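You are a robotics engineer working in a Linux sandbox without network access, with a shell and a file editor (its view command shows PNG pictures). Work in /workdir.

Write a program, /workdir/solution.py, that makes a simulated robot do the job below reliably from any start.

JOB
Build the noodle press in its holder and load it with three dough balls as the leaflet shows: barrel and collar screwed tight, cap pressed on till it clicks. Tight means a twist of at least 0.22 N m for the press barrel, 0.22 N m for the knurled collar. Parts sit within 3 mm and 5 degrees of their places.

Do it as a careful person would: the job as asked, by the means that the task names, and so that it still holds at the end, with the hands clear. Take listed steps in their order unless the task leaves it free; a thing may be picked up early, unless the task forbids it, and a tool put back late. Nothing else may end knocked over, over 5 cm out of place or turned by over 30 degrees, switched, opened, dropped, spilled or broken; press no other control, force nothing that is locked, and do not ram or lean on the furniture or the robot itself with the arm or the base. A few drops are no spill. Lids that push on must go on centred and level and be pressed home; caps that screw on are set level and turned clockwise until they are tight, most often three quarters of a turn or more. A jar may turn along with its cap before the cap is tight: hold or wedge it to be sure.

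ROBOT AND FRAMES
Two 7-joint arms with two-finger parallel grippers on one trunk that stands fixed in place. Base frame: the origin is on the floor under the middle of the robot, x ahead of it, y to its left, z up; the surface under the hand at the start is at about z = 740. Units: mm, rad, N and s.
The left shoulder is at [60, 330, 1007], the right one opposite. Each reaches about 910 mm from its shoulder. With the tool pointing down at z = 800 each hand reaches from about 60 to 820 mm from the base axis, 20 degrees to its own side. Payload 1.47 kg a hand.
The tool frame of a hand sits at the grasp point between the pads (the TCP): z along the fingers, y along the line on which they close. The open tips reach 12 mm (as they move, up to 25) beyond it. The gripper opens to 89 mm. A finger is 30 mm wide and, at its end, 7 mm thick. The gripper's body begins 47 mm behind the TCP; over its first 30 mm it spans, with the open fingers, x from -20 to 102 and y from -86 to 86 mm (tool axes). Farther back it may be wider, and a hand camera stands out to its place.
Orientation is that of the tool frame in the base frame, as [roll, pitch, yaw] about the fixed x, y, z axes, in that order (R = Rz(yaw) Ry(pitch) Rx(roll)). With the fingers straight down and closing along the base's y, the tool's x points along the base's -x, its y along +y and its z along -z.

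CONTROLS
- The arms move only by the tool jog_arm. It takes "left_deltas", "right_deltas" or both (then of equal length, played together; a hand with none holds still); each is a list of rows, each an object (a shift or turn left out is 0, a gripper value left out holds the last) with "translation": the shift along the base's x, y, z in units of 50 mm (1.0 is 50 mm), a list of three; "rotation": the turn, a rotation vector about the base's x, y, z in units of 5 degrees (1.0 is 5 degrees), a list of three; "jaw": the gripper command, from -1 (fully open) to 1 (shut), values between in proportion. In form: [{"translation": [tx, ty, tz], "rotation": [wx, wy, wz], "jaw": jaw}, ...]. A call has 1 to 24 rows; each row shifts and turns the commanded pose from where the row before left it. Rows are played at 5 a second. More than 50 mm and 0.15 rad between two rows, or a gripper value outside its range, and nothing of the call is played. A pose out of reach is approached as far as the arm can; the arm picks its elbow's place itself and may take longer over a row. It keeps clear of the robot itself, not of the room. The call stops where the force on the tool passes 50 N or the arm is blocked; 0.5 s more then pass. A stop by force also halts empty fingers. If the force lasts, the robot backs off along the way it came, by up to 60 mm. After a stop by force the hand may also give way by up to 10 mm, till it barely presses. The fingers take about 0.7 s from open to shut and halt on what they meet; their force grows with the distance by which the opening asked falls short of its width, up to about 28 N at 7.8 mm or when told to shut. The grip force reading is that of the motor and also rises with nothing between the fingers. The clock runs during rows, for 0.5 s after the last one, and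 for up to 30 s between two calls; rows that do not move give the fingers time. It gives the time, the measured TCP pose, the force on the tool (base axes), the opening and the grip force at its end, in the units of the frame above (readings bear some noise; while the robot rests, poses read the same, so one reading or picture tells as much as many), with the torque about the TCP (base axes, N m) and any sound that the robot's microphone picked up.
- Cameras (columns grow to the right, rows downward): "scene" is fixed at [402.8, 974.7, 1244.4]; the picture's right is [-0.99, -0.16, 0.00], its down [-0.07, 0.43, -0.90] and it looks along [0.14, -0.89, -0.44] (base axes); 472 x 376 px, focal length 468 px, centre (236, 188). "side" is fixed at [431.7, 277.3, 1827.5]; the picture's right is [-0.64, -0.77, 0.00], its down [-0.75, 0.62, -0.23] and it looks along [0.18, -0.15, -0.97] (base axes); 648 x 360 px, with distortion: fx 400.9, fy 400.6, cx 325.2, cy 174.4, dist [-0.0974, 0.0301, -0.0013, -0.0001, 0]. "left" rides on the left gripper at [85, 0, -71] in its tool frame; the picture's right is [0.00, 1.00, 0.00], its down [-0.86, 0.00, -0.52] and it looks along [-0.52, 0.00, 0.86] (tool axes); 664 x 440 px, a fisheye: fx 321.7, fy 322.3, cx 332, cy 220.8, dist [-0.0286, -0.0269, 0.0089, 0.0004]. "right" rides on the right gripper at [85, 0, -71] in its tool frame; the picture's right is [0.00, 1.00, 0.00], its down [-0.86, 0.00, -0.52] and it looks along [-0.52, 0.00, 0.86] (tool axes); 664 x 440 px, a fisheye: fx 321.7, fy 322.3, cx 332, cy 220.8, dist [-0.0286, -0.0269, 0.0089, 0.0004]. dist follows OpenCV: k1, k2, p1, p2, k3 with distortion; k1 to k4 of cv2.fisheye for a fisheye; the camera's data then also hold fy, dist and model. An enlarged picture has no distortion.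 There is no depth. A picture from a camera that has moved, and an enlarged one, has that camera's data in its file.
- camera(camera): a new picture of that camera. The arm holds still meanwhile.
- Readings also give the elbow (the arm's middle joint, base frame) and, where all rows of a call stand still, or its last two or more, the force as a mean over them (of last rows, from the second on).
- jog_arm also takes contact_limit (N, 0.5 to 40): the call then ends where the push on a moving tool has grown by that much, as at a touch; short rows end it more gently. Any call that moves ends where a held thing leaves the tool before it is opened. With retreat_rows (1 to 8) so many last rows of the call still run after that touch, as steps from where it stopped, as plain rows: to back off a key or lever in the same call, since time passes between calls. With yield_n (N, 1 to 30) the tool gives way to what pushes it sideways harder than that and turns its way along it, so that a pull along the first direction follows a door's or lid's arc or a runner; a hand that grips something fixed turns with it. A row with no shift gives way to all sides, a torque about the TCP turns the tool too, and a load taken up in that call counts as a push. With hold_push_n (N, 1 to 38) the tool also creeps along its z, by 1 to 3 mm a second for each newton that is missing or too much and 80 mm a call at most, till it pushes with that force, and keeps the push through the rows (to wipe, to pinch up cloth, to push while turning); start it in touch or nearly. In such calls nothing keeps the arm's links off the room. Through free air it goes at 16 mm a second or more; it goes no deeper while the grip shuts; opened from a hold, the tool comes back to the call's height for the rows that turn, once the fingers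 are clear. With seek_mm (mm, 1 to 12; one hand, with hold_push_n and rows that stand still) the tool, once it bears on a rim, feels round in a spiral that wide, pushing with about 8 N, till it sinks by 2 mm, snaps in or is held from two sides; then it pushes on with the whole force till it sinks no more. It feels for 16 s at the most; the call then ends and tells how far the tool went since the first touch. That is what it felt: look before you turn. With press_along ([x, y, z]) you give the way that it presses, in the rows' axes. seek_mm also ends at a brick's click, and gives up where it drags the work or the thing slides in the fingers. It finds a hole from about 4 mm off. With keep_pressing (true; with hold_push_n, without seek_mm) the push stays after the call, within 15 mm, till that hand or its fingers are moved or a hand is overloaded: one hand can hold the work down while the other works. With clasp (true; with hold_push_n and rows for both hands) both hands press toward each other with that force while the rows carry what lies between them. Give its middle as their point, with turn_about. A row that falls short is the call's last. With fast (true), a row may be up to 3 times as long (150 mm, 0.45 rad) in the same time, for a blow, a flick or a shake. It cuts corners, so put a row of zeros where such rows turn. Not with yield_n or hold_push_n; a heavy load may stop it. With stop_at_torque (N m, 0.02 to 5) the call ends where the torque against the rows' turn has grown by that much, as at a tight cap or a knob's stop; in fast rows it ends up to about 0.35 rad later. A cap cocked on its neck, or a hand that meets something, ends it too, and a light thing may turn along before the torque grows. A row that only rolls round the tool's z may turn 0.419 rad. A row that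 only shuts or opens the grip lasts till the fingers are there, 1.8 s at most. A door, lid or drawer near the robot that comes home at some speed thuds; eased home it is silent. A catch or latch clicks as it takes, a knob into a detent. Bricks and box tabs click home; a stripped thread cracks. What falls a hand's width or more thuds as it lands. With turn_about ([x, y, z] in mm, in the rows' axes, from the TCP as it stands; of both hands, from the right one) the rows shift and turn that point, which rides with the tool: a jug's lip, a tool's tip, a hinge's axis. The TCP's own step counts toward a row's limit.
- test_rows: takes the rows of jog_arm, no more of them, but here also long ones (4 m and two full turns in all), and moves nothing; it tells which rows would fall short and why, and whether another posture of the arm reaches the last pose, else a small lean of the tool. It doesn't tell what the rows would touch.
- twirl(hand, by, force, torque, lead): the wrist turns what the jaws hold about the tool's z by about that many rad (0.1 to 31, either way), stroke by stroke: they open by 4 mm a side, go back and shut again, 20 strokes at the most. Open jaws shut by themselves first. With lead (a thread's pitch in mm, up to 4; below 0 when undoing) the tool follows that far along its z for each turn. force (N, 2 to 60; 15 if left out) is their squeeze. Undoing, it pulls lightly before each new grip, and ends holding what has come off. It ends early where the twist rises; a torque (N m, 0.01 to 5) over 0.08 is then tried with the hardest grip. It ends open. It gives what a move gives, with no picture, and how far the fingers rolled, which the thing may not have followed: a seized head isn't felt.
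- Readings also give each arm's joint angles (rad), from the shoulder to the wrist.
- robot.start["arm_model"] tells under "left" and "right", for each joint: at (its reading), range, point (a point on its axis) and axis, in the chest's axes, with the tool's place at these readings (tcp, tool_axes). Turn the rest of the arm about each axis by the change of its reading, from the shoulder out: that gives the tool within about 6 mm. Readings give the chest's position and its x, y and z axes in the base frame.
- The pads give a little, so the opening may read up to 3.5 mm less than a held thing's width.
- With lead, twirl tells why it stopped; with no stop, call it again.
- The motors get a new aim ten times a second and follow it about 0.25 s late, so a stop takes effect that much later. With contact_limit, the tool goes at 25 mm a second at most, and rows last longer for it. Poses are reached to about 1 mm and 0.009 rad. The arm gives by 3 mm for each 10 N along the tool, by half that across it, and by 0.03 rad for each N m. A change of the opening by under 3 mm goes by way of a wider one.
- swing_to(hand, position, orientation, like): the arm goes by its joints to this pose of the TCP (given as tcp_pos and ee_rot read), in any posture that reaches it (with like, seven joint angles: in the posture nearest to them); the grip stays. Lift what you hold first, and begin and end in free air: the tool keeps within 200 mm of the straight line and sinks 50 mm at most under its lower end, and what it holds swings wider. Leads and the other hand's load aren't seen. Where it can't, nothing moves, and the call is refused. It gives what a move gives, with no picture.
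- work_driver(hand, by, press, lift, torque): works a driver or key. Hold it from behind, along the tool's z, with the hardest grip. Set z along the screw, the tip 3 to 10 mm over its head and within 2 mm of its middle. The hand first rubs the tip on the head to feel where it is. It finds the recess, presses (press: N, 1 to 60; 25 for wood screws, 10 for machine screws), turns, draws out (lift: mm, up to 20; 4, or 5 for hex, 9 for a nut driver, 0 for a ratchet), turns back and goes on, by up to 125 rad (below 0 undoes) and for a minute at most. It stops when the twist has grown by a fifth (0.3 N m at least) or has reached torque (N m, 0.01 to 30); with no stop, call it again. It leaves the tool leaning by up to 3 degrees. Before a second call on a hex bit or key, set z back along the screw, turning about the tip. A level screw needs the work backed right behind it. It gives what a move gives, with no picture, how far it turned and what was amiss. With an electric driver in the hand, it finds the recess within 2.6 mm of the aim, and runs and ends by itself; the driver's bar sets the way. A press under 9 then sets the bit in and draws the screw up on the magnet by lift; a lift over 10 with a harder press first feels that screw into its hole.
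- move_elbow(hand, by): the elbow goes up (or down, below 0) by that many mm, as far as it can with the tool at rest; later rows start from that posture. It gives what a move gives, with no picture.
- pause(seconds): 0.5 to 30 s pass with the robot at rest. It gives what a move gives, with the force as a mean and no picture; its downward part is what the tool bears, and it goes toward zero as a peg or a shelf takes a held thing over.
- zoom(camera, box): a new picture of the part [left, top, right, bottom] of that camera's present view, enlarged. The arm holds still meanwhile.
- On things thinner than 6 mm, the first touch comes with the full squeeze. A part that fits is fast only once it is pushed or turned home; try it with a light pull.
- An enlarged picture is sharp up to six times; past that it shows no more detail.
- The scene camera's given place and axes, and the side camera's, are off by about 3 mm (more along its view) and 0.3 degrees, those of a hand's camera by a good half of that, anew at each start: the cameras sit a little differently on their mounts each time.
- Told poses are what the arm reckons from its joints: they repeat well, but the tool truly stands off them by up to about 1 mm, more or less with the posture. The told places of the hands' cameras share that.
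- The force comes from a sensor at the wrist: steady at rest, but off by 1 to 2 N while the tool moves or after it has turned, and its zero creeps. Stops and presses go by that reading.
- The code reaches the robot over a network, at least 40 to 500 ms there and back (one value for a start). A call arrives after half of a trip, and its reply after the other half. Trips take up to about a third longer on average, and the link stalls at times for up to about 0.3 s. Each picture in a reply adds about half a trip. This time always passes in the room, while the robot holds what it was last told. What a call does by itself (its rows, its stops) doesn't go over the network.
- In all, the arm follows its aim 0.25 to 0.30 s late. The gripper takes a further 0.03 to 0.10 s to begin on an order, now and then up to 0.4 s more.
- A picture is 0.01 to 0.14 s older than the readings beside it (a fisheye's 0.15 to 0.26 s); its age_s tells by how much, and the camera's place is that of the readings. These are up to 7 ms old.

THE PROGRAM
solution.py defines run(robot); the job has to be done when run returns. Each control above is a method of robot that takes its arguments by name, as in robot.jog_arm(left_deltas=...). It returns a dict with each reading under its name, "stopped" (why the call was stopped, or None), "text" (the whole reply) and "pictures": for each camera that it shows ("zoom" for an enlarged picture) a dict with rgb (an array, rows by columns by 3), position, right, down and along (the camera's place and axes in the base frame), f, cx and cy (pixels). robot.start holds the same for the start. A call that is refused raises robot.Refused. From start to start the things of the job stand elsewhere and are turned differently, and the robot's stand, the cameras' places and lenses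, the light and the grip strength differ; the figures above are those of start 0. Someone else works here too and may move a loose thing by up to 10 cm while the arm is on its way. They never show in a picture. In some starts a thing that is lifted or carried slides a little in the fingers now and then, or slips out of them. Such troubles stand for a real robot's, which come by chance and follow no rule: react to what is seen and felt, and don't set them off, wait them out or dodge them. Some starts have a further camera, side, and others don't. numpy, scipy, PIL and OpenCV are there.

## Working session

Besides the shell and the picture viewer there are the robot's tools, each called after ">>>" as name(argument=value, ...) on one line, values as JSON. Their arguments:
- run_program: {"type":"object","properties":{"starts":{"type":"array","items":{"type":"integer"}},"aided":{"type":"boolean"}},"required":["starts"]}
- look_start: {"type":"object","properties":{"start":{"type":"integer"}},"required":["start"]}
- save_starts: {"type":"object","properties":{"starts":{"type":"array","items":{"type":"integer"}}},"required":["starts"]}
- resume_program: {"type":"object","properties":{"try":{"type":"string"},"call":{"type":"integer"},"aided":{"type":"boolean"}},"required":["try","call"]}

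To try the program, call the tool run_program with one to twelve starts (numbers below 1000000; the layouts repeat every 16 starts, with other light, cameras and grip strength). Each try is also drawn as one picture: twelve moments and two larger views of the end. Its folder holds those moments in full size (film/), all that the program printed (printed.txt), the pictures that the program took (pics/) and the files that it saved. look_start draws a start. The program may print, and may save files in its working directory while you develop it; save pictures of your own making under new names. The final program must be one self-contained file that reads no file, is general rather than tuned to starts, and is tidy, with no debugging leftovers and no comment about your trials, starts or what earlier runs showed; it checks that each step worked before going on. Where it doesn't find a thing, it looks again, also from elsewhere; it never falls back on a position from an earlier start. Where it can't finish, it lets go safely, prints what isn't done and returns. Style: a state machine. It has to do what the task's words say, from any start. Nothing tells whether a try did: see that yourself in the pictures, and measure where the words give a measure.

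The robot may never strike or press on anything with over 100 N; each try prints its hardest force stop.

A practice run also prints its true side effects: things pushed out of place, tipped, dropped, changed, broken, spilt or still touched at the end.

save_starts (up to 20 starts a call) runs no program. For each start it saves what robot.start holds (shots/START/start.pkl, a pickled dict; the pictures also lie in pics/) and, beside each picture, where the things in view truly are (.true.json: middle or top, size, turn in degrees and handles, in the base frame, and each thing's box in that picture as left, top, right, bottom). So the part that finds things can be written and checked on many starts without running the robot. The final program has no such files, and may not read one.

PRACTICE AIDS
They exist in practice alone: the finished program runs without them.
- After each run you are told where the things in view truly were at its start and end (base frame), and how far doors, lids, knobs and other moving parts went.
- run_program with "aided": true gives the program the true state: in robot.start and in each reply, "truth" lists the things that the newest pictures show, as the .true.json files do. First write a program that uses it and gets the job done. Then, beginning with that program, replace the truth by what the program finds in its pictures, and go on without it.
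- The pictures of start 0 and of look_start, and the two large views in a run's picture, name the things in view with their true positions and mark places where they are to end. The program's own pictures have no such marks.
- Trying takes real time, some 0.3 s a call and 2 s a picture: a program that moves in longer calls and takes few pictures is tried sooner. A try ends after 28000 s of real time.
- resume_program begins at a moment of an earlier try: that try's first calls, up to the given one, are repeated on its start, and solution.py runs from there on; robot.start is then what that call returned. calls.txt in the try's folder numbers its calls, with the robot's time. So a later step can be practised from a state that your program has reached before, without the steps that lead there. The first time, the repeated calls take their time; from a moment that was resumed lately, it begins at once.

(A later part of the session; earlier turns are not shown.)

```bash
cd /workdir; sed -n 1,520p solution.py
```

```text
"""Builds the noodle press in its holder and loads it, as the leaflet shows.

Every part is known by its shape. The hand cameras find it on the table, in the fingers and on the
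press by fitting that shape to their pictures. A state machine takes the parts through the steps.
Lengths are in mm and angles in degrees unless a name says otherwise.
"""
import itertools
import math
from collections import Counter
from contextlib import contextmanager, suppress
from dataclasses import dataclass, replace
from functools import cached_property, lru_cache

import cv2
import numpy as np
from scipy.spatial.transform import Rotation

TABLE = 740.0
X, Y, Z = np.eye(3)


# ---------------------------------------------------------------------------------------- geometry

def norm(v):
    return np.linalg.norm(v, axis=-1)


def unit(v):
    return v / (norm(v)[..., None] + 1e-12)


def turn(vector):
    """The rotation matrix of a rotation vector."""
    return Rotation.from_rotvec(vector, degrees=True).as_matrix()


def turn_of(matrix):
    return Rotation.from_matrix(matrix).as_rotvec(degrees=True)


def angle_between(a, b):
    return math.degrees(math.atan2(norm(np.cross(a, b)), np.dot(a, b)))


def swing(a, b):
    """The rotation vector of the smallest turn that takes direction a to direction b."""
    return unit(np.cross(a, b)) * angle_between(a, b)


def heading(v):
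    return math.degrees(math.atan2(v[1], v[0]))


def wrap(angle, period=360.0):
    return (angle + period / 2) % period - period / 2


def spread(half, step):
    """Evenly spaced values from -half to half, zero among them."""
    return step * np.arange(-int(half / step), int(half / step) + 1)


def lattice(xs, ys, zs=(0.0,)):
    return np.stack(np.meshgrid(xs, ys, zs, indexing='ij'), -1).reshape(-1, 3).astype(float)


class Pose:
    """A position p and an orientation R."""

    def __init__(self, p=(0.0, 0.0, 0.0), R=np.eye(3)):
        self.p, self.R = np.array(p, float), np.array(R, float)

    def __mul__(self, other):
        return Pose(self.p + self.R @ other.p, self.R @ other.R)

    def inverse(self):
        return Pose(-self.R.T @ self.p, self.R.T)

    def outward(self, points):
        return np.asarray(points) @ self.R.T + self.p

    def inward(self, points):
        return (points - self.p) @ self.R

    def shifted(self, by):
        return Pose(self.p + by, self.R)

    def turned(self, vector, about):
        rotation = turn(vector)
        return Pose(about + rotation @ (self.p - about), rotation @ self.R)

    @property
    def axis(self):
        return self.R[:, 2]

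    @property
    def tilt(self):
        return angle_between(self.axis, Z)

    @property
    def yaw(self):
        return heading(self.R[:, 0])


# ------------------------------------------------------------------------------------------ shapes
# An outline is a radius, or the (x, half width) corners of one quarter of a symmetric figure.

def hexagon(across_flats):
    return (0, across_flats / math.sqrt(3)), (across_flats / 2, across_flats / math.sqrt(12))


def rectangle(length, width):
    return (0, width / 2), (length / 2, width / 2)


def handles(width):
    """A cross piece: that wide in the middle, easing into a handle on either side."""
    t = np.linspace(0, 1, 9)
    return (0, width / 2), *zip(10 + 69 * t, width / 2 + (15.8 - width / 2) * t * t * (3 - 2 * t)), (156.4, 15.8)


def shrunk(outline, by):
    if np.isscalar(outline):
        return outline - by
    return tuple((min(x, outline[-1][0] - by), w - by) for x, w in outline)


def corner_distance(a, b):
    return np.hypot(np.maximum(a, 0), np.maximum(b, 0)) + np.minimum(np.maximum(a, b), 0)


def outline_distance(outline, x, y):
    if np.isscalar(outline):
        return np.hypot(x, y) - outline
    xs, widths = zip(*outline)
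    return corner_distance(np.abs(x) - xs[-1], np.abs(y) - np.interp(np.abs(x), xs, widths))


def trace(outline, centre, step, least=12):
    """Points along a level outline, and its tangents there."""
    if np.isscalar(outline):
        angles = np.linspace(0, 2 * np.pi, max(least, int(2 * np.pi * outline / step)), endpoint=False)
        out = np.stack([np.cos(angles), np.sin(angles), 0 * angles], -1)
        return centre + outline * out, np.cross(Z, out)
    half = np.array([(-x, w, 0) for x, w in outline[:0:-1]] + [(x, w, 0) for x, w in outline], float)
    corners = np.concatenate([half, -half, half[:1]])
    sides = np.diff(corners, axis=0)
    ends = np.cumsum(norm(sides))
    along = np.arange(step / 2, ends[-1], step)
    side = np.searchsorted(ends, along)
    tangents = unit(sides)[side]
    return centre + corners[side + 1] - tangents * (ends[side] - along)[:, None], tangents


class Slab:
    """An upright prism of one colour, perhaps with a hole through it and with rounded edges."""

    def __init__(self, colour, low, high, outline, hole=None, rounding=0.0, at=(0.0, 0.0)):
        self.colour, self.low, self.high, self.outline = colour, low, high, outline
        self.hole, self.rounding, self.at = hole, rounding, np.array([*at, 0.0])
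        self.core = shrunk(outline, rounding)

    def distance(self, points):
        x, y, z = np.moveaxis(points - self.at, -1, 0)
        above = np.maximum(z - self.high, self.low - z) + self.rounding
        distance = corner_distance(outline_distance(self.core, x, y), above) - self.rounding
        return corner_distance(distance, -outline_distance(self.hole, x, y)) if self.hole else distance

    def skin(self, step):
        """Points all over the outside."""
        heights = np.linspace(self.low, self.high, math.ceil((self.high - self.low) / step) + 1)
        points = [trace(self.outline, self.at + z * Z, step)[0] for z in heights]
        if self.hole:
            points += [trace(shrunk(self.hole, -2), self.at + z * Z, step)[0] for z in heights[[0, -1]]]
        reach = np.abs(points[0] - self.at).max(0)
        faces = self.at + lattice(spread(reach[0], step), spread(reach[1], step), heights[[0, -1]])
        points.append(faces[self.distance(faces * (1, 1, 0) + heights.mean() * Z) < 0])
        points = np.concatenate(points)
        slope = np.stack([self.distance(points + 0.1 * a) - self.distance(points - 0.1 * a) for a in (X, Y, Z)], -1)
        return points - unit(slope) * self.distance(points)[:, None]

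    def contours(self, step):
        """Lines as (points, tangents, radius): the eye sees an edge that far to either side of them."""
        low, high = self.low + self.rounding, self.high - self.rounding
        lines = [(*trace(self.core, self.at + z * Z, step, 28), self.rounding) for z in (low, high)]
        if np.isscalar(self.outline) and high - low > 6:
            axis = self.at + np.arange(low + 1.5, high - 1, step)[:, None] * Z
            lines.append((axis, np.tile(Z, (len(axis), 1)), self.outline))
        return lines


class Knob(Slab):
    """A slab that is rounded only at its top."""

    def distance(self, points):
        x, y, z = np.moveaxis(points, -1, 0)
        foot = corner_distance(outline_distance(self.outline, x, y), np.abs(z - self.low - 3) - 3)
        return np.minimum(super().distance(points), foot)

    def contours(self, step):
        return [(*trace(self.outline, self.low * Z, step), 0.0), *super().contours(step)[1:]]


class Shape:
    """A solid made of slabs. Marks are further level edges on it, each (outline, z) or (outline, z, x, y)."""

    def __init__(self, slabs, marks=(), period=0):
        self.slabs, self.marks = slabs, marks
        self.period = period                # the turn after which it looks the same; 0 if it is round
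        self.height = max(slab.high for slab in slabs)
        self.middle = self.height / 2 * Z
        self.hull = np.concatenate([slab.skin(12.0) for slab in slabs])
        self.radius = norm(self.hull - self.middle).max()
        self.bounds = self.hull.min(0) - 6, self.hull.max(0) + 6

    def distance(self, points, beyond=0.0):
        """Signed distances, exact for the points that are nearer than `beyond`."""
        result = np.maximum(self.bounds[0] - points, points - self.bounds[1]).max(-1)
        near = result <= beyond
        if near.any():
            result[near] = np.min([slab.distance(points[near]) for slab in self.slabs], axis=0)
        return result

    @cached_property
    def patches(self):
        """Points of the surface, and the colour of each."""
        skins = [slab.skin(np.clip(self.radius / 7, 3, 9)) for slab in self.slabs]
        return np.concatenate(skins), np.repeat([slab.colour for slab in self.slabs], [len(s) for s in skins])

    @cached_property
    def contours(self):
        step = np.clip(self.radius / 14, 1.5, 4)
        lines = [line for slab in self.slabs for line in slab.contours(step)]
        lines += [(points, tangents, -radius) for points, tangents, radius in lines if radius]
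        for outline, z, *at in self.marks:
            lines.append((*trace(outline, np.array([*(at or (0, 0)), z], float), step), 0.0))
        return (np.concatenate([line[0] for line in lines]), np.concatenate([line[1] for line in lines]),
                np.concatenate([np.full(len(line[0]), float(line[2])) for line in lines]))


@dataclass
class Body:
    shape: Shape
    pose: Pose

    def distance(self, points, beyond=0.0):
        return self.shape.distance(self.pose.inward(points), beyond)

    @property
    def middle(self):
        return self.pose.outward(self.shape.middle)

    @property
    def hull(self):
        return self.pose.outward(self.shape.hull)


HOLDER = Shape([Slab('brown', 0, 14, rectangle(150, 100), rounding=0.8),
                Slab('grey', 14, 25.2, hexagon(67.6), hexagon(59))],
               [(hexagon(61), 25.2), (hexagon(57), 22)] + [(3.8, 16.2, x, y) for x in (-60, 60) for y in (-35, 35)],
               180)
RING = Shape([Slab('brass', 0, 20, hexagon(56), 16.4), Slab('brass', 20, 28, 24, 16.4),
              Slab('brass', 28, 35, 24, 20.5)],
             [(21, 35), (20, 34), (20, 28), (16.4, 28), (16.4, 0)], 60)
DIE = Shape([Slab('grey', 0, 14, 19.5, rounding=1.2)],
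            [(19.5, 12.8), (18.5, 14), (2.5, 14)] + [(2.5, 14, x, y) for x, y, _ in trace(11, 0, 99, 6)[0]], 60)
SEAL = Shape([Slab('red', 0, 5, 28.5, 24.6)], [(24.2, 1.3), (24.4, 4.6)])
BARREL = Shape([Slab('brass', 0, 16, 28, 24), Slab('maroon', 16, 92, 28, 19), Slab('brass', 92, 127, 23.6, 19.3)],
               [(20.2, 127), (18.3, 125)])
YOKE = Shape([Slab('maroon', 0, 18, handles(73.2), 24.2, 6)], [(24.2, 16.5), (24.2, 0)], 180)
COLLAR = Shape([Slab('brass', 0, 14, 29.1, 24.5)], [(25.2, 14), (24.2, 13), (24.2, 1)])
BALL = Shape([Slab('white', 0, 27.7, 13.85, rounding=13.84)])
PEG = Shape([Slab('white', 0, 75, 18), Slab('pale', 75, 105, 6, rounding=1.5)], [(4.5, 105)])
BAR = Shape([Slab('pale', 0, 16, handles(53.2), 6.6, 7)], [(6.5, 15)], 180)
CAP = Shape([Knob('green', 0, 21, 13, rounding=3)], [(7.2, 0), (6.2, 1)])
LEAFLET = Shape([Slab('white', -6, 0, rectangle(420, 282), at=(0, 141))], period=360)
HEADED = (RING, BARREL, PEG, CAP)           # their two ends look different
TOPPLING = (*HEADED, DIE, COLLAR)           # they can come to rest on their sides
CROSS_PIECES = (YOKE, BAR)


# ------------------------------------------------------------------------------------------ vision

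# Ranges of log(red / green), log(blue / green) and log(brightness), all relative to the table top.
COLOURS = {
    'table': ((-0.02, 0.02), (-0.04, 0.05), (-1.0, 0.6)),
    'brown': ((0.08, 0.26), (-0.16, 0.04), (-1.3, 0.2)),
    'brass': ((-0.08, 0.28), (-1.00, -0.20), (-1.5, 0.8)),
    'grey': ((-0.18, -0.05), (0.13, 0.34), (-0.9, 1.0)),
    'white': ((-0.16, -0.035), (0.09, 0.30), (-0.7, 1.0)),
    'red': ((0.35, 1.40), (-0.08, 0.16), (-1.6, 0.2)),
    'maroon': ((0.08, 0.28), (0.03, 0.22), (-1.5, -0.1)),
    'pale': ((0.05, 0.11), (-0.11, -0.02), (-0.6, 0.6)),
    'green': ((-1.00, -0.30), (-0.20, 0.10), (-1.5, 0.2)),
}

CELL = 2.5
GROUND = lattice(np.arange(150, 1000, CELL), spread(700, CELL), [TABLE]).reshape(int(850 / CELL), -1, 3)


def sample(image, uv, outside=cv2.BORDER_REPLICATE):
    """The values of an image at pixel positions."""
    flat = uv.reshape(-1, 2).astype(np.float32)
    padded = np.resize(flat, (math.ceil(len(flat) / 1024), 1024, 2))
    values = cv2.remap(image, padded, None, cv2.INTER_LINEAR, borderMode=outside)
    return values.reshape(-1, *image.shape[2:])[:len(flat)].reshape(*uv.shape[:-1], *image.shape[2:])


def blur(image, sigma):
    return cv2.GaussianBlur(image, (0, 0), max(sigma, 0.5))


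def colour_features(rgb):
    red, green, blue = np.moveaxis(np.log(rgb + np.float32(8)), -1, 0)
    return np.stack([red - green, blue - green, (red + green + blue) / 3], -1)


class View:
    """A picture with its camera. `wood` is the colour that the table has in this camera."""

    def __init__(self, picture, wood=None):
        self.rgb = picture['rgb']
        self.size = np.array(self.rgb.shape[1::-1])
        axes = Rotation.from_matrix(np.transpose([picture['right'], picture['down'], picture['along']]))
        self.pose = Pose(picture['position'], axes.as_matrix())
        self.focal = np.array([picture['f'], picture.get('fy', picture['f'])])
        self.centre = np.array([picture['cx'], picture['cy']]) - 0.5
        self.fisheye = picture['dist'] if picture.get('model') == 'fisheye' else None
        self.wood = wood
        self.uncovered = np.ones(self.rgb.shape[:2], np.uint8)
        self.likeness, self.levels = {}, {}

    def project(self, points):
        local = self.pose.inward(points)
        if self.fisheye is None:
            scale = 1 / np.maximum(local[..., 2], 1e-3)
        else:
            off_axis = norm(local[..., :2]) + 1e-9
            angle = np.arctan2(off_axis, local[..., 2])
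            scale = angle * np.polyval([*self.fisheye[::-1], 1], np.minimum(angle, 1.3) ** 2) / off_axis
        return self.centre + self.focal * local[..., :2] * scale[..., None]

    def shows(self, points):
        uv = self.project(points)
        ahead = unit(self.pose.inward(points))[..., 2] > 0.5
        return ahead & ((uv > 2) & (uv < self.size - 3)).all(-1) & (sample(self.uncovered, uv) > 0)

    def cover(self, corners):
        """Leaves out the part of the picture that a convex thing with these corners takes up."""
        if len(corners):
            cv2.fillConvexPoly(self.uncovered, cv2.convexHull(self.project(corners).astype(np.int32)), 0)

    def scale(self, point):
        """Pixels per mm near a point."""
        across = unit(np.cross(point - self.pose.p, self.pose.R.T[:2]))
        return norm(self.project(point + across) - self.project(point)).mean()

    def rise(self, point):
        """The step that raises a point by 1 mm and leaves it where it is in the picture."""
        return (self.pose.p - point) / (self.pose.p - point)[2]

    def table_colour(self):
        ground = lattice(np.arange(300, 750, 10), self.pose.p[1] * 0.5 + spread(300, 10), [TABLE])
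        return np.median(sample(self.features, self.project(ground[self.shows(ground)])), axis=0)

    @cached_property
    def features(self):
        return colour_features(blur(self.rgb.astype(np.float32), 0.8))

    def like(self, colour):
        """For each pixel, from 0 to 1, how much it looks like that colour."""
        if colour not in self.likeness:
            low, high = np.transpose(COLOURS[colour]) + self.wood
            excess = np.maximum(0, np.maximum(low - self.features, self.features - high)) / (0.02, 0.03, 0.25)
            self.likeness[colour] = np.exp(-(excess ** 2).sum(-1)).astype(np.float32) * self.uncovered
        return self.likeness[colour]

    def from_above(self, colour, height):
        """A map over GROUND of how much a level plane at that height looks like that colour."""
        height = round(height / 4) * 4
        if height not in self.levels:
            plane = GROUND + (height - TABLE) * Z
            self.levels[height] = np.where(self.shows(plane)[..., None], self.project(plane), -9).astype(np.float32)
        return sample(self.like(colour), self.levels[height], cv2.BORDER_CONSTANT)

    def edge_field(self, sigma):
        """Contrast at each pixel as (cos, sin) of twice its direction, then its strength; all squared."""
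        features = blur(self.features, sigma) * np.float32((2.0, 1.5, 1.0)) * np.float32(math.hypot(sigma, 1.2))
        du, dv = (cv2.Sobel(features, cv2.CV_32F, *order, scale=2.5 / 8) for order in ((1, 0), (0, 1)))
        return np.stack([du * du - dv * dv, 2 * du * dv, du * du + dv * dv], -1).sum(2)

    def unhidden(self, points, bodies):
        """Which of the points are in the picture with nothing in front of them."""
        steps = np.concatenate([np.arange(0.0, 24, 1.5), np.arange(24, 260, 4.0)])
        seen = self.shows(points)
        for body in bodies:
            rays = self.pose.p - points[seen]
            passing = norm(np.cross(body.middle - points[seen], unit(rays))) < body.shape.radius + 5
            which, rays = np.flatnonzero(seen)[passing], rays[passing]
            lengths = np.minimum(steps, norm(rays)[:, None] - 30)
            way = points[which, None] + unit(rays)[:, None] * lengths[..., None]
            seen[which] = body.distance(way).min(1, initial=1.0) > -0.35
        return seen


def visible_edges(view, body, others):
    """The edges that a body would show in a view, as points and tangents in the body's own frame."""
    points, tangents, radii = body.shape.contours
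    sight = body.pose.inward(view.pose.p) - points
    sight -= tangents * (sight * tangents).sum(-1)[:, None]
    lean = np.clip(radii / norm(sight), -0.9, 0.9)[:, None]
    side = np.cross(tangents, unit(sight)) * np.sqrt(1 - lean ** 2) + unit(sight) * lean
    points = points + radii[:, None] * side
    keep = (radii == 0) | (body.shape.distance(points) > -0.08)
    keep[keep] = view.unhidden(body.pose.outward(points[keep]), [body, *others])
    return points[keep], tangents[keep]


def edge_normals(view, pose, points, tangents):
    uv = view.project(pose.outward(points))
    along = unit(view.project(pose.outward(points + 0.1 * tangents)) - uv)
    return uv, along[:, ::-1] * (1, -1)


def doubled(normals):
    return np.stack([normals[:, 0] ** 2 - normals[:, 1] ** 2, 2 * normals[:, 0] * normals[:, 1]], -1)


def visible_patches(view, body, others, most=160):
    points, colours = body.shape.patches
    chosen = np.random.default_rng(0).permutation(len(points))[:2 * most]
    points, colours = body.pose.outward(points[chosen]), colours[chosen]
    seen = body.distance(points + 2 * unit(points - view.pose.p)) < -0.5
    seen[seen] = view.unhidden(points[seen], [body, *others])
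    return points[seen], colours[seen]


def colour_match(view, points, colours):
    """The share of surface points that have their colour; `points` may hold many placings of them."""
    uv = view.project(points)
    found = [sample(view.like(c), uv[..., colours == c, :], cv2.BORDER_CONSTANT).sum(-1) for c in set(colours)]
    return sum(found) / max(len(colours), 1)


def match(view, shape, poses, shifts, others=()):
    """Tries each pose with each shift. Gives (score, pose) for the best shift of each, the best first."""
    scale = view.scale(poses[0].outward(shape.middle))
    field = view.edge_field(0.5 * scale)
    field = blur(field[..., :2] / (field[..., 2:] + 0.2 ** 2), 0.7 * scale)
    results = []
    for pose in poses:
        points, tangents = visible_edges(view, Body(shape, pose), others)
        patches, colours = visible_patches(view, Body(shape, pose), others)
        if len(points) < 12:
            continue
        some = slice(None, None, math.ceil(len(points) / 160))
        normals = edge_normals(view, pose, points[some], tangents[some])[1]
        uv = view.project(pose.outward(points[some]) + shifts[:, None])
        scores = (sample(field, uv, cv2.BORDER_CONSTANT) * doubled(normals)).sum(-1).mean(-1)
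        scores += 0.5 * colour_match(view, patches + shifts[:, None], colours)
        results.append((scores.max(), pose.shifted(shifts[scores.argmax()])))
    return sorted(results, key=lambda result: -result[0])


def edge_peaks(field, uv, normals, scale, reach):
    """Looks across each edge. Gives offsets in mm, and weights that are above zero where an edge lies."""
    step = max(0.5, 0.12 * scale)
    offsets = spread(reach * scale + 2 * step, step)
    across = uv[:, None] + offsets[:, None] * normals[:, None]
    along = (normals[:, ::-1] * (1, -1))[:, None] * max(1.0, 0.5 * scale)
    values = sum(sample(field, across + k * along) for k in (-1, 0, 1)) / 3
    strength = np.sqrt(np.maximum((values[..., :2] * doubled(normals)[:, None]).sum(-1), 0))
    before, here, after = strength[:, :-2], strength[:, 1:-1], strength[:, 2:]
    peak = (here > before) & (here >= after) & (here > 0.04) & (here ** 2 > 0.7 * values[:, 1:-1, 2])
    between = np.where(peak, (after - before) / (2 * (2 * here - before - after) + 1e-9), 0)
    return (offsets[1:-1] + between * step) / scale, peak * here ** 2 / (here ** 2 + 0.12 ** 2)


@dataclass
class Sighting:
    pose: Pose
    edges: float            # the share of the shape's edges that were seen where they belong
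    colour: float           # the share of its surface that had the right colour
    count: int = 0          # of the edge points looked for

    @property
    def score(self):
        return self.edges + 0.3 * self.colour

    @property
    def evidence(self):
        return self.count * (self.edges - 0.5)


def refine(view, shape, pose, slack, others=(), frame=np.eye(3), reach=3.0):
    """Draws a pose onto the edges in a view.

    `slack` is how far it may shift along and turn about the axes of `frame` without good evidence.
    """
    scale = view.scale(pose.outward(shape.middle))
    field = view.edge_field(0.15 * scale)
    fine = max(0.3, 0.7 / scale)
    stiffness = np.diag(1 / np.array(slack, float) ** 2)
    moved = np.zeros(6)
    for widest in (reach * 0.6, reach * 0.3, fine, None):
        points, tangents = visible_edges(view, Body(shape, pose), others)
        if len(points) < 12:
            return Sighting(pose, 0.0, 0.0)
        uv, normals = edge_normals(view, pose, points, tangents)
        offsets, weights = edge_peaks(field, uv, normals, scale, reach)
        if widest is None:
            break
        points, middle = pose.outward(points), pose.outward(shape.middle)
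        motions = [*frame.T, *(np.radians(np.cross(axis, points - middle)) for axis in frame.T)]
        slopes = np.stack([((view.project(points + 0.1 * m) - uv) * normals).sum(-1) for m in motions], -1)
        slopes /= 0.1 * scale
        change = np.zeros(6)
        for width in np.geomspace(max(widest, fine), max(widest / 2, fine), 6):
            pull = weights * np.exp(-0.5 * ((offsets - (slopes @ change)[:, None]) / width) ** 2)
            pull /= (pull.sum(1, keepdims=True) + 0.1) * 8 * width ** 2
```

```bash
cd /workdir; sed -n 520,1000p solution.py
```

```text
            pull /= (pull.sum(1, keepdims=True) + 0.1) * 8 * width ** 2
            change = np.linalg.solve((slopes.T * pull.sum(1)) @ slopes + stiffness,
                                     slopes.T @ (pull * offsets).sum(1) - stiffness @ moved)
        moved += change
        pose = pose.turned(frame @ change[3:], middle).shifted(frame @ change[:3])
    edges = (np.minimum(2 * weights, 1) * np.exp(-0.5 * (offsets / (1.3 * fine)) ** 2)).max(1).mean()
    return Sighting(pose, edges, colour_match(view, *visible_patches(view, Body(shape, pose), others)), len(uv))


# -------------------------------------------------------------------------------------------- arms
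# A stance is a tool pose as (x, y, z, lean about x, lean about y, yaw). Its yaw counts whole turns too,
# so that the straight way between two stances keeps the wrist within its range.

OPEN = 88.8
DOWN = np.diag([-1.0, 1.0, -1.0])
WRIST_BEHIND, WRIST_ASIDE, ARM_SHORTEST, ARM_LONGEST = 247.0, 76.0, 220.0, 641.0
HAND_ROOM = lattice(spread(100, 50), spread(80, 40), range(-300, 30, 40))       # in the tool frame


class Trouble(Exception):
    """A step did not go as planned."""


def tip(opening):
    """How far the finger tips reach beyond the TCP."""
    return math.sqrt(55 ** 2 - (opening / 2 - 8.9) ** 2) - 30


@lru_cache(maxsize=None)
def hand_boxes(opening):
    """The hand as boxes in the tool frame, each (lowest corner, highest corner). Its camera sees the first eight."""
    inner, end = opening / 2, tip(opening)
    links = min(86, inner + 52)
    boxes = [((-15, inner, end - 14), (15, inner + 8, end)), ((-15, inner, end - 44), (15, inner + 13, end - 14)),
             ((-15, inner, -47), (15, inner + 30, end - 44))]
    boxes += [((x0, -y1, z0), (x1, -y0, z1)) for (x0, y0, z0), (x1, y1, z1) in boxes]
    boxes += [((-18, -links, -90), (18, links, -47)), ((-26, -52, -77), (26, 52, -47)),
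              ((-38, -54, -150), (38, 54, -58)), ((-58, -28, -122), (-33, 28, -80)),
              ((70, -15, -104), (111, 15, -63)), ((30, -15, -128), (85, 15, -85))]
    return np.array(boxes, float)


@lru_cache(maxsize=None)
def hand_corners(opening):
    return np.array([lattice(*box.T) for box in hand_boxes(opening)])


def lowest(tool, opening, load=None):
    """The height of the lowest point of a hand and of the load that it holds."""
    corners = hand_corners(round(opening)).reshape(-1, 3)
    return tool.outward(np.concatenate([corners, load.hull]) if load else corners)[:, 2].min()


def pose_at(stance):
    return Pose(stance[:3], turn([*stance[3:5], 0]) @ turn(stance[5] * Z) @ DOWN)


def steps_along(stances, length, angle):
    """Stances along a path, without its first, no farther apart than that length and that angle."""
    steps = []
    for a, b in itertools.pairwise(stances):
        change = b - a
        count = math.ceil(max(norm(change[:3]) / length, (norm(change[3:5]) + abs(change[5])) / angle, 1))
        steps.extend(np.linspace(a, b, count + 1)[1:])
    return steps


class Arm:
    """One arm with its gripper and its camera."""

    def __init__(self, robot, name):
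        self.robot, self.name, self.reading = robot, name, robot.start
        self.side = 1 if name == 'left' else -1
        self.shoulder = robot.start['chest position'] + np.array([60, 330 * self.side, 0])
        self.sag = 0.0                      # how much lower the hand is than the arm reckons
        self.lens = View(robot.camera(camera=name)['pictures'][name])
        self.lens.pose = self.pose.inverse() * self.lens.pose
        self.lens_error = np.zeros(3)       # where the camera truly sits, from its told place, in the tool frame
        self.wood = None
        self.heard = ''
        self.wary = False                   # whether it has lately run into something

    def call(self, control, **arguments):
        self.reading = getattr(self.robot, control)(**arguments)
        self.heard += ''.join(line for line in self.reading['text'].splitlines() if line.startswith('heard'))
        return self.reading

    def read(self, what):
        return np.array(self.reading[f'{self.name}_{what}'], float)

    @property
    def pose(self):
        return Pose(self.read('tcp_pos') - self.sag * Z, Rotation.from_euler('xyz', self.read('ee_rot')).as_matrix())

    @property
    def opening(self):
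        return float(self.read('opening'))

    @property
    def hindrance(self):
        return self.reading['stopped'] or 'it leant on something' * ('leant on' in self.reading['text'])

    @property
    def wound_up(self):
        return np.abs(self.read('joint angles')[[0, 2]]).max() > math.radians(75)

    @property
    def stance(self):
        return self.stance_of(self.pose, 180 + math.degrees(self.read('joint angles')[6]))

    def bearing(self, pose):
        return heading(pose.p - WRIST_BEHIND * pose.axis - self.shoulder)

    def stance_of(self, pose, twist=170.0):
        """The stance of a pose, with the wrist as near to that twist as may be."""
        lean = swing(-Z, pose.axis)
        near = self.bearing(pose) + self.side * twist
        return np.array([*pose.p, *lean[:2], near + wrap(heading(turn(-lean) @ pose.R @ -X) - near)])

    def stance_near(self, pose):
        return self.stance_of(pose, self.twist(self.stance))

    def twist(self, stance):
        """How far the wrist is turned from having its camera face the shoulder."""
        return self.side * (stance[5] - self.bearing(pose_at(stance)))

    def upright(self, point, twist=30.0):
        """The stance with the fingers straight down at a point."""
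        return np.array([*point, 0, 0, heading(point - self.shoulder) + self.side * twist])

    @property
    def parking(self):
        return self.upright(np.array([270.0, 450.0 * self.side, 1060.0]))

    def wrist(self, pose):
        """Where the forearm ends."""
        behind = pose.p - WRIST_BEHIND * pose.axis
        inward = (self.shoulder - behind) * (1, 1, 0)
        return behind + WRIST_ASIDE * unit(np.cross(np.cross(pose.axis, inward), pose.axis))

    def bones(self, pose):
        """A line from the hand to the shoulder that no part of the wrist or forearm is over 50 mm from."""
        behind, wrist = pose.p - WRIST_BEHIND * pose.axis, self.wrist(pose)
        outer = self.side * unit(np.cross(Z, wrist - self.shoulder))
        return [pose.p - 160 * pose.axis, behind, behind - 35 * outer, wrist - 35 * outer, wrist + 60 * outer,
                self.shoulder]

    def reaches(self, pose):
        return ARM_SHORTEST < norm(self.wrist(pose) - self.shoulder) < ARM_LONGEST

    def eased(self, pose):
        """The pose, with the wrist leaning toward the shoulder as far as it takes to reach it."""
        outward = unit(np.cross(pose.p - self.shoulder, Z))
        return next(filter(self.reaches, (pose.turned(lean * outward, pose.p) for lean in range(45))), pose)

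    def rows(self, stances, length, angle):
        poses = [self.pose, *map(pose_at, steps_along([self.stance, *stances], length, angle))]
        return [{'translation': list((b.p - a.p) / 50), 'rotation': list(turn_of(b.R @ a.R.T) / 5)}
                for a, b in itertools.pairwise(poses)]

    def jog(self, rows, **options):
        """Plays rows; tells whether all of them were played with nothing in the way."""
        for first in range(0, len(rows), 24):
            self.call('jog_arm', **{f'{self.name}_deltas': rows[first:first + 24]}, **options)
            if self.hindrance:
                return False
        return True

    def travel(self, stances):
        """Goes through free air; slowly, and halting at a touch, if it is wary."""
        if self.wary:
            free = self.jog(self.rows(stances, 8, 4), contact_limit=10)
        else:
            free = self.jog(self.rows(stances, 30, 8))
        if not free:
            self.wary |= 'left the tool' not in self.hindrance
            raise Trouble(f'the {self.name} arm stopped on its way: {self.hindrance}')
        missed = self.pose.inverse() * pose_at(stances[-1])
        if norm(missed.p) > 6 or norm(turn_of(missed.R)) > 3:
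            raise Trouble(f'the {self.name} arm fell short of its aim')

    def creep(self, goal, limit=6.0, step=5.0):
        """Goes slowly to a pose nearby and halts at a touch; tells whether it got there."""
        free = self.jog(self.rows([self.stance_near(goal)], step, 3), contact_limit=limit)
        if 'out of reach' in self.reading['text'] and norm(self.pose.p - goal.p) > 3:
            raise Trouble(f'the {self.name} arm fell short of its aim')
        return free

    def settle(self, goal):
        """Goes exactly to a pose nearby; tells whether the way was free."""
        for _ in range(4):
            missed = self.pose.inverse() * goal
            if norm(missed.p * (1, 1, 0.5)) < 0.4 and norm(turn_of(missed.R)) < 0.3:
                break
            if not self.creep(goal):
                return False
        return True

    def feel_below(self):
        """Lowers the finger tips till they touch; gives the height at which they do."""
        self.creep(self.pose.shifted(-18 * Z), 3.5, 1)
        return lowest(self.pose, self.opening)

    def withdraw(self, goal):
        """Goes slowly out from among things."""
        if not self.creep(self.eased(goal), 12):
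            raise Trouble(f'the {self.name} arm stopped as it drew back: {self.hindrance}')

    def swing_round(self):
        """Takes the present tool pose anew, with the shoulder in the middle of its range."""
        self.call('swing_to', hand=self.name, position=list(self.read('tcp_pos')),
                  orientation=list(self.read('ee_rot')), like=[0, 0.4, 0, *self.read('joint angles')[3:]])

    def open_to(self, opening):
        self.jog([{'jaw': 1 - 2 * min(opening, OPEN) / OPEN}, {}])

    def twirl(self, most, **options):
        """Turns what the hand holds clockwise by up to that many turns, or back if below 0; gives the turns made."""
        turns = 0.0
        for _ in range(math.ceil(abs(most))):
            reply = self.call('twirl', hand=self.name, by=math.copysign(math.tau, most), **options)
            turns += reply['fingers rolled'] / math.tau
            if self.hindrance:
                break
        return turns

    def view_of(self, picture):
        view = View(picture, self.wood)
        view.pose = view.pose.shifted(self.pose.R @ self.lens_error - self.sag * Z)
        for corners in hand_corners(round(self.opening))[:8]:
            view.cover(self.pose.outward(corners))
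        return view

    def look(self):
        return self.view_of(self.robot.camera(camera=self.name)['pictures'][self.name])

    def zoom(self, points, margin):
        """An enlarged view of the points with a margin round them."""
        local = self.pose.inward(points)
        uv = self.lens.project(local)
        margin *= self.lens.scale(local.mean(0))
        low = np.clip(uv.min(0) - margin, 0, self.lens.size - 40)
        high = np.clip(uv.max(0) + margin, low + 40, self.lens.size)
        return self.view_of(self.robot.zoom(camera=self.name, box=[int(v) for v in (*low, *high)])['pictures']['zoom'])


# ---------------------------------------------------------------------------------- finding things

def resting(shape, orientation, at=(0.0, 0.0), level=TABLE):
    """The pose of a shape that lies on a level surface with its middle over a point."""
    middle = orientation @ shape.middle
    return Pose((at[0] - middle[0], at[1] - middle[1], level - (shape.hull @ orientation[2]).min()), orientation)


def upright_ways(shape):
    return [turn(yaw * Z) for yaw in range(0, shape.period or 1, 10 if shape.radius < 60 else 5)]


def fallen_ways(shape):
    """The ways to lie on its side, and the ways to stand on its head."""
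    lying = [turn(yaw * Z) @ turn(90 * Y) for yaw in range(0, 360, 10)]
    return [lying] * (shape in TOPPLING) + [[way @ DOWN for way in upright_ways(shape)]] * (shape in HEADED)


def upended(shape):
    return Pose(shape.height * Z, DOWN)


def clashes(shape, pose, others):
    """Whether a shape would be where something else is."""
    inside = pose.outward((shape.hull - shape.middle) * 0.8 + shape.middle)
    return any((other.distance(inside) < 0).mean() > 0.15 for other in others)


def colour_map(view, shape, pose):
    """For each place on the table, how well the colours there suit the shape."""
    side = spread(shape.radius + 15, CELL)
    score, area = 0, 0
    for slab in shape.slabs:
        height = pose.outward((slab.low + slab.high) / 2 * Z)[2]
        window = pose.inward(lattice(side, side, [height]).reshape(len(side), -1, 3))
        inside, around = slab.distance(window) < 0, np.abs(shape.distance(window, 15) - 10) < 5
        kernel = inside - 0.7 * around * inside.sum() / around.sum()
        score += cv2.filter2D(view.from_above(slab.colour, height), -1, kernel, borderType=cv2.BORDER_CONSTANT)
        area += inside.sum()
    return score / area


def yawed(shape, pose, by):
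    """A pose and its neighbours, turned about the vertical by up to that angle."""
    if not shape.period and abs(pose.axis[2]) > 0.9:
        return [pose]
    return [pose.turned(yaw * Z, pose.outward(shape.middle)) for yaw in spread(by, 150 / shape.radius)]


def candidates(view, shape, ways, others, perch=None, count=7):
    """Where a wide view may show a shape on the table, or on top of a body: (score, pose), the likeliest first."""
    level = perch.pose.p[2] + perch.shape.height if perch else TABLE
    maps = np.array([colour_map(view, shape, resting(shape, way, level=level)) for way in ways])
    best = maps.max(0) * (perch.distance(GROUND * (1, 1, 0) + perch.middle * Z, 8) < 8 if perch else 1)
    found = []
    while count and best.max() > 0.15:
        cell = np.unravel_index(best.argmax(), best.shape)
        best[norm(GROUND - GROUND[cell]) < min(shape.radius, 25)] = 0
        pose = resting(shape, ways[maps[:, cell[0], cell[1]].argmax()], GROUND[cell], level)
        hull = pose.outward(shape.hull)
        if view.shows(hull).mean() > 0.7 and view.unhidden(hull[::5] + 15 * Z, others).mean() > 0.5:
            count -= 1
            found += match(view, shape, yawed(shape, pose, 4), lattice(spread(8, 1.6), spread(8, 1.6)), others)[:1]
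    return sorted(found, key=lambda result: -result[0])


def convincing(view, shape, sighting):
    """Whether enough of a shape was seen. A plain one has to fit better; a good fit makes up for colours in shade."""
    whole = len(visible_edges(view, Body(shape, sighting.pose), [])[0])
    margin = sighting.edges - {BALL: 0.75, CAP: 0.72, COLLAR: 0.65}.get(shape, 0.6 if shape.radius < 45 else 0.5)
    return margin > 0 and sighting.colour + 2.5 * margin > 0.4 and sighting.count > 0.45 * whole


def levelled(orientation):
    """The nearest orientation in which a part stands or lies on a level surface."""
    axis = orientation[:, 2]
    return turn(swing(axis, axis * Z)) @ orientation if abs(axis[2]) > 0.7 else turn(heading(axis) * Z) @ turn(90 * Y)


def fit_freely(view, shape, poses, shifts, others):
    """The best fit near any of the poses, with position and tilt left free."""
    slack = (9, 9, 9, 9, 9, 9 if shape.period else 0.01)
    if shape is BALL:
        poses, slack = poses[:1], (9, 9, 9, 0.01, 0.01, 0.01)
    matches = match(view, shape, poses, shifts, others)[:3]
    fits = [refine(view, shape, pose, slack, others, pose.R) for _, pose in matches]
    return max(fits, key=lambda sighting: sighting.score, default=Sighting(poses[0], 0.0, 0.0))


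def fit_level(view, shape, pose, leeway, others, rise=0.01):
    """The best fit near a pose whose tilt is known, and whose height is known to within `rise`."""
    around = lattice(spread(leeway, 1), spread(leeway, 1))
    poses = yawed(shape, pose, 6 if shape.radius > 25 else 30)
    for _, pose in match(view, shape, poses, around, others)[:1]:
        return refine(view, shape, pose, (9, 9, rise, 0.01, 0.01, 9 if len(poses) > 1 else 0.01), others)
    return Sighting(pose, 0.0, 0.0)


def fit_loose(view, shape, guess, leeway, others):
    """Fits a part near a guess. It lies flat unless the view shows it to be propped on something."""
    middle = guess.outward(shape.middle)
    rise = view.rise(middle)
    orientation = levelled(guess.R)
    foot = guess.outward(shape.hull)[:, 2].min()
    level, doubt = (foot, 4) if foot > TABLE + 100 else (TABLE, 0.01)
    raised = middle[2] - resting(shape, orientation, level=level).outward(shape.middle)[2]
    flat = fit_level(view, shape, resting(shape, orientation, middle - raised * rise, level), leeway, others, doubt)
    if shape is CAP:
        flipped = fit_level(view, shape, flat.pose * upended(shape), 2, others, doubt)
        flat = max(flat, flipped, key=lambda fit: fit.evidence)
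    poses = [flat.pose, *yawed(shape, guess, 30 * (shape is DIE))]
    if level == TABLE and clashes(shape, flat.pose, others):
        flat.edges = 0
    if flat.edges < 0.7:
        poses += [guess.turned(turn(yaw * Z) @ X * 12, middle) for yaw in range(0, 360, 45)]
    around = lattice(spread(4, 1), spread(4, 1))
    free = fit_freely(view, shape, poses, np.concatenate([around, around + 9 * rise]), others)
    hull = free.pose.outward(shape.hull)
    gap = hull[:, 2].min() - TABLE
    borne = -4 < gap < 20 or any(abs(other.distance(hull, 9).min()) < 6 for other in others)
    propped = borne and hull[:, 2].max() > flat.pose.outward(shape.hull)[:, 2].max() + 5
    free.pose = free.pose.shifted(-gap * rise * (gap < 4))
    return free if propped and free.edges > flat.edges + 0.1 else flat


def leaning(seat, aside):
    """The pose of the peg when its top stands that far aside. It pivots inside the barrel."""
    return seat.turned(swing(Z, aside * (1, 1, 0) + 90 * Z), seat.outward(15 * Z))


def leanings(seat):
    return [seat] + [leaning(seat, turn(yaw * Z) @ X * 4.7) for yaw in range(0, 360, 45)]


def fit_peg(view, seat, others):
    """The best fit of the peg as it stands on the dough."""
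    best = max((fit_level(view, PEG, pose, 2, others) for pose in leanings(seat)), key=lambda fit: fit.edges)
    return replace(best, pose=leaning(seat, best.pose.outward(PEG.height * Z) - seat.p))


def ball_outline(view, barrel, height):
    """The share of its outline that a ball shows at a height in the barrel. All but the lowest lie against the wall."""
    around = lattice(spread(6, 0.5), spread(6, 0.5))
    around = around[(norm(around) < 5.8) & (norm(around) >= 3.5 * (height > BALL.height))]
    for _, pose in match(view, BALL, [barrel.pose.shifted(height * Z)], around, [barrel]):
        return refine(view, BALL, pose, (0.1, 0.1, 1, 0.01, 0.01, 0.01), reach=1.5).edges
    return 0.0


def fit_leaflet(views, holder):
    """The leaflet's front, which leans back somewhere behind the holder: the fit that most views agree with."""
    poses = [Pose(holder.p + 230 * X, turn((yaw - 90) * Z) @ turn(70 * X)) for yaw in spread(8, 2)]
    shifts = lattice(spread(75, 3), spread(200, 5))
    fits = [pose for view in views for score, pose in match(view, LEAFLET, poses, shifts)[:1] if score > 0.6]
    return min(fits, key=lambda pose: sum(norm(pose.p - other.p) for other in fits), default=None)


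# ------------------------------------------------------------------------------------------- parts

@dataclass(frozen=True)
class Part:
    """A part and its place. Mouth, seat and ledge are heights above the foot of its host."""
    name: str
    shape: Shape
    width: float                # between the fingers
    tips: float                 # how far above its foot the finger tips end, if the table lets them
    steepest: float             # how far the hand may lean while it holds the part
    host: str                   # what it goes in or on
    mouth: float                # where its foot meets the host
    seat: float                 # where its foot ends up
    ledge: float = 0.0          # how far down the fingers can follow it
    drop: float = 0.0           # how far it may fall from the fingers into its seat
    thread: float = 0.0         # how much of the way it is screwed
    clicks: bool = False
    squeeze: float = OPEN       # how much narrower than the part the fingers are told to be


PARTS = [
    Part('die ring', RING, 48, 23, 60, 'holder', 26, 14, ledge=25, drop=5),
    Part('die', DIE, 39, 6, 30, 'die ring', 35, 28, ledge=36, drop=5.5),
    Part('seal', SEAL, 57, -1.5, 15, 'die ring', 35, 20, ledge=20, drop=5),
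    Part('barrel', BARREL, 56, 68, 60, 'die ring', 35, 25, thread=9),
    Part('yoke', YOKE, 72, 1.5, 30, 'barrel', 127, 92),
    Part('collar', COLLAR, 58, 2, 45, 'barrel', 127, 110, ledge=110.5, thread=9),
    *(Part(f'dough ball {n + 1}', BALL, 28, 5, 45, 'barrel', 127, 17 + 26 * n, ledge=128, drop=125 - 26 * n, squeeze=6)
      for n in range(3)),
    Part('peg', PEG, 36, 44, 60, 'barrel', 127, 97, ledge=128, drop=8),
    Part('bar', BAR, 52, 1.5, 30, 'peg', 105, 75),
    Part('cap', CAP, 26, 3, 60, 'peg', 105, 91, ledge=92, clicks=True),
]
PART_NAMED = {part.name: part for part in PARTS}
ABOVE_MOUTH = 12.0
LIFT = 30.0
LOW_THINGS = 10.5               # the height of the rails and boards on the table
PITCH = 3.0                     # of both threads
TIGHT = 0.35                    # N m
DRAG = 1.5                      # how far the yoke turns along as the collar gets tight
HEAVIEST = 6.0                  # N; no part weighs as much


@dataclass
class Grasp:
    tool: Pose                  # in the frame of the part
    width: float
    cost: float
    fits_press: bool            # whether the part can go onto the press like this
    period: int                 # the turn about the part's axis after which the grasp is the same; 0 for any turn


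def grasp_of(part, pitch=0.0, along=0.0, roll=0.0, beyond=8.0):
    """A grasp leaning by pitch about the closing line, with the middle of the finger tips beyond the part's axis.

    Long parts may be taken along a handle, also leaning sideways by roll.
    """
    width = 31 if along else part.width
    height = part.tips + np.abs(np.sin(np.radians([pitch, roll]))) @ (15 - beyond, width / 2 + 6)
    orientation = turn(roll * X) @ DOWN @ turn(pitch * Y)
    tips = np.array([beyond * np.sign(-pitch), 0, tip(width)])
    cost = (abs(pitch) / 22) ** 1.5 + abs(roll) / 4 + abs(along) / 60 + (8 - beyond) / 20
    return Grasp(Pose(along * X + height * Z - orientation @ tips, orientation), width, cost,
                 not along and abs(pitch) <= (0 if part.thread else 30), 180 * (part.shape in CROSS_PIECES))


def way_down(load):
    """How a held part is put on the table: on its side if its head slants away from the hand, else on end."""
    hanging = DOWN @ load.R
    axis = hanging[:, 2]
    return turn(swing(axis, axis * (X + Y if -0.93 < axis[2] < 0.1 else Z))) @ hanging


@lru_cache(maxsize=None)
def grasps(part, upside_down):
    """The grasps in which a part can also be put down again, the cheapest first."""
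    by_flats = upside_down and part.shape is RING
    end = replace(part, width=56, tips=14) if by_flats else part
```

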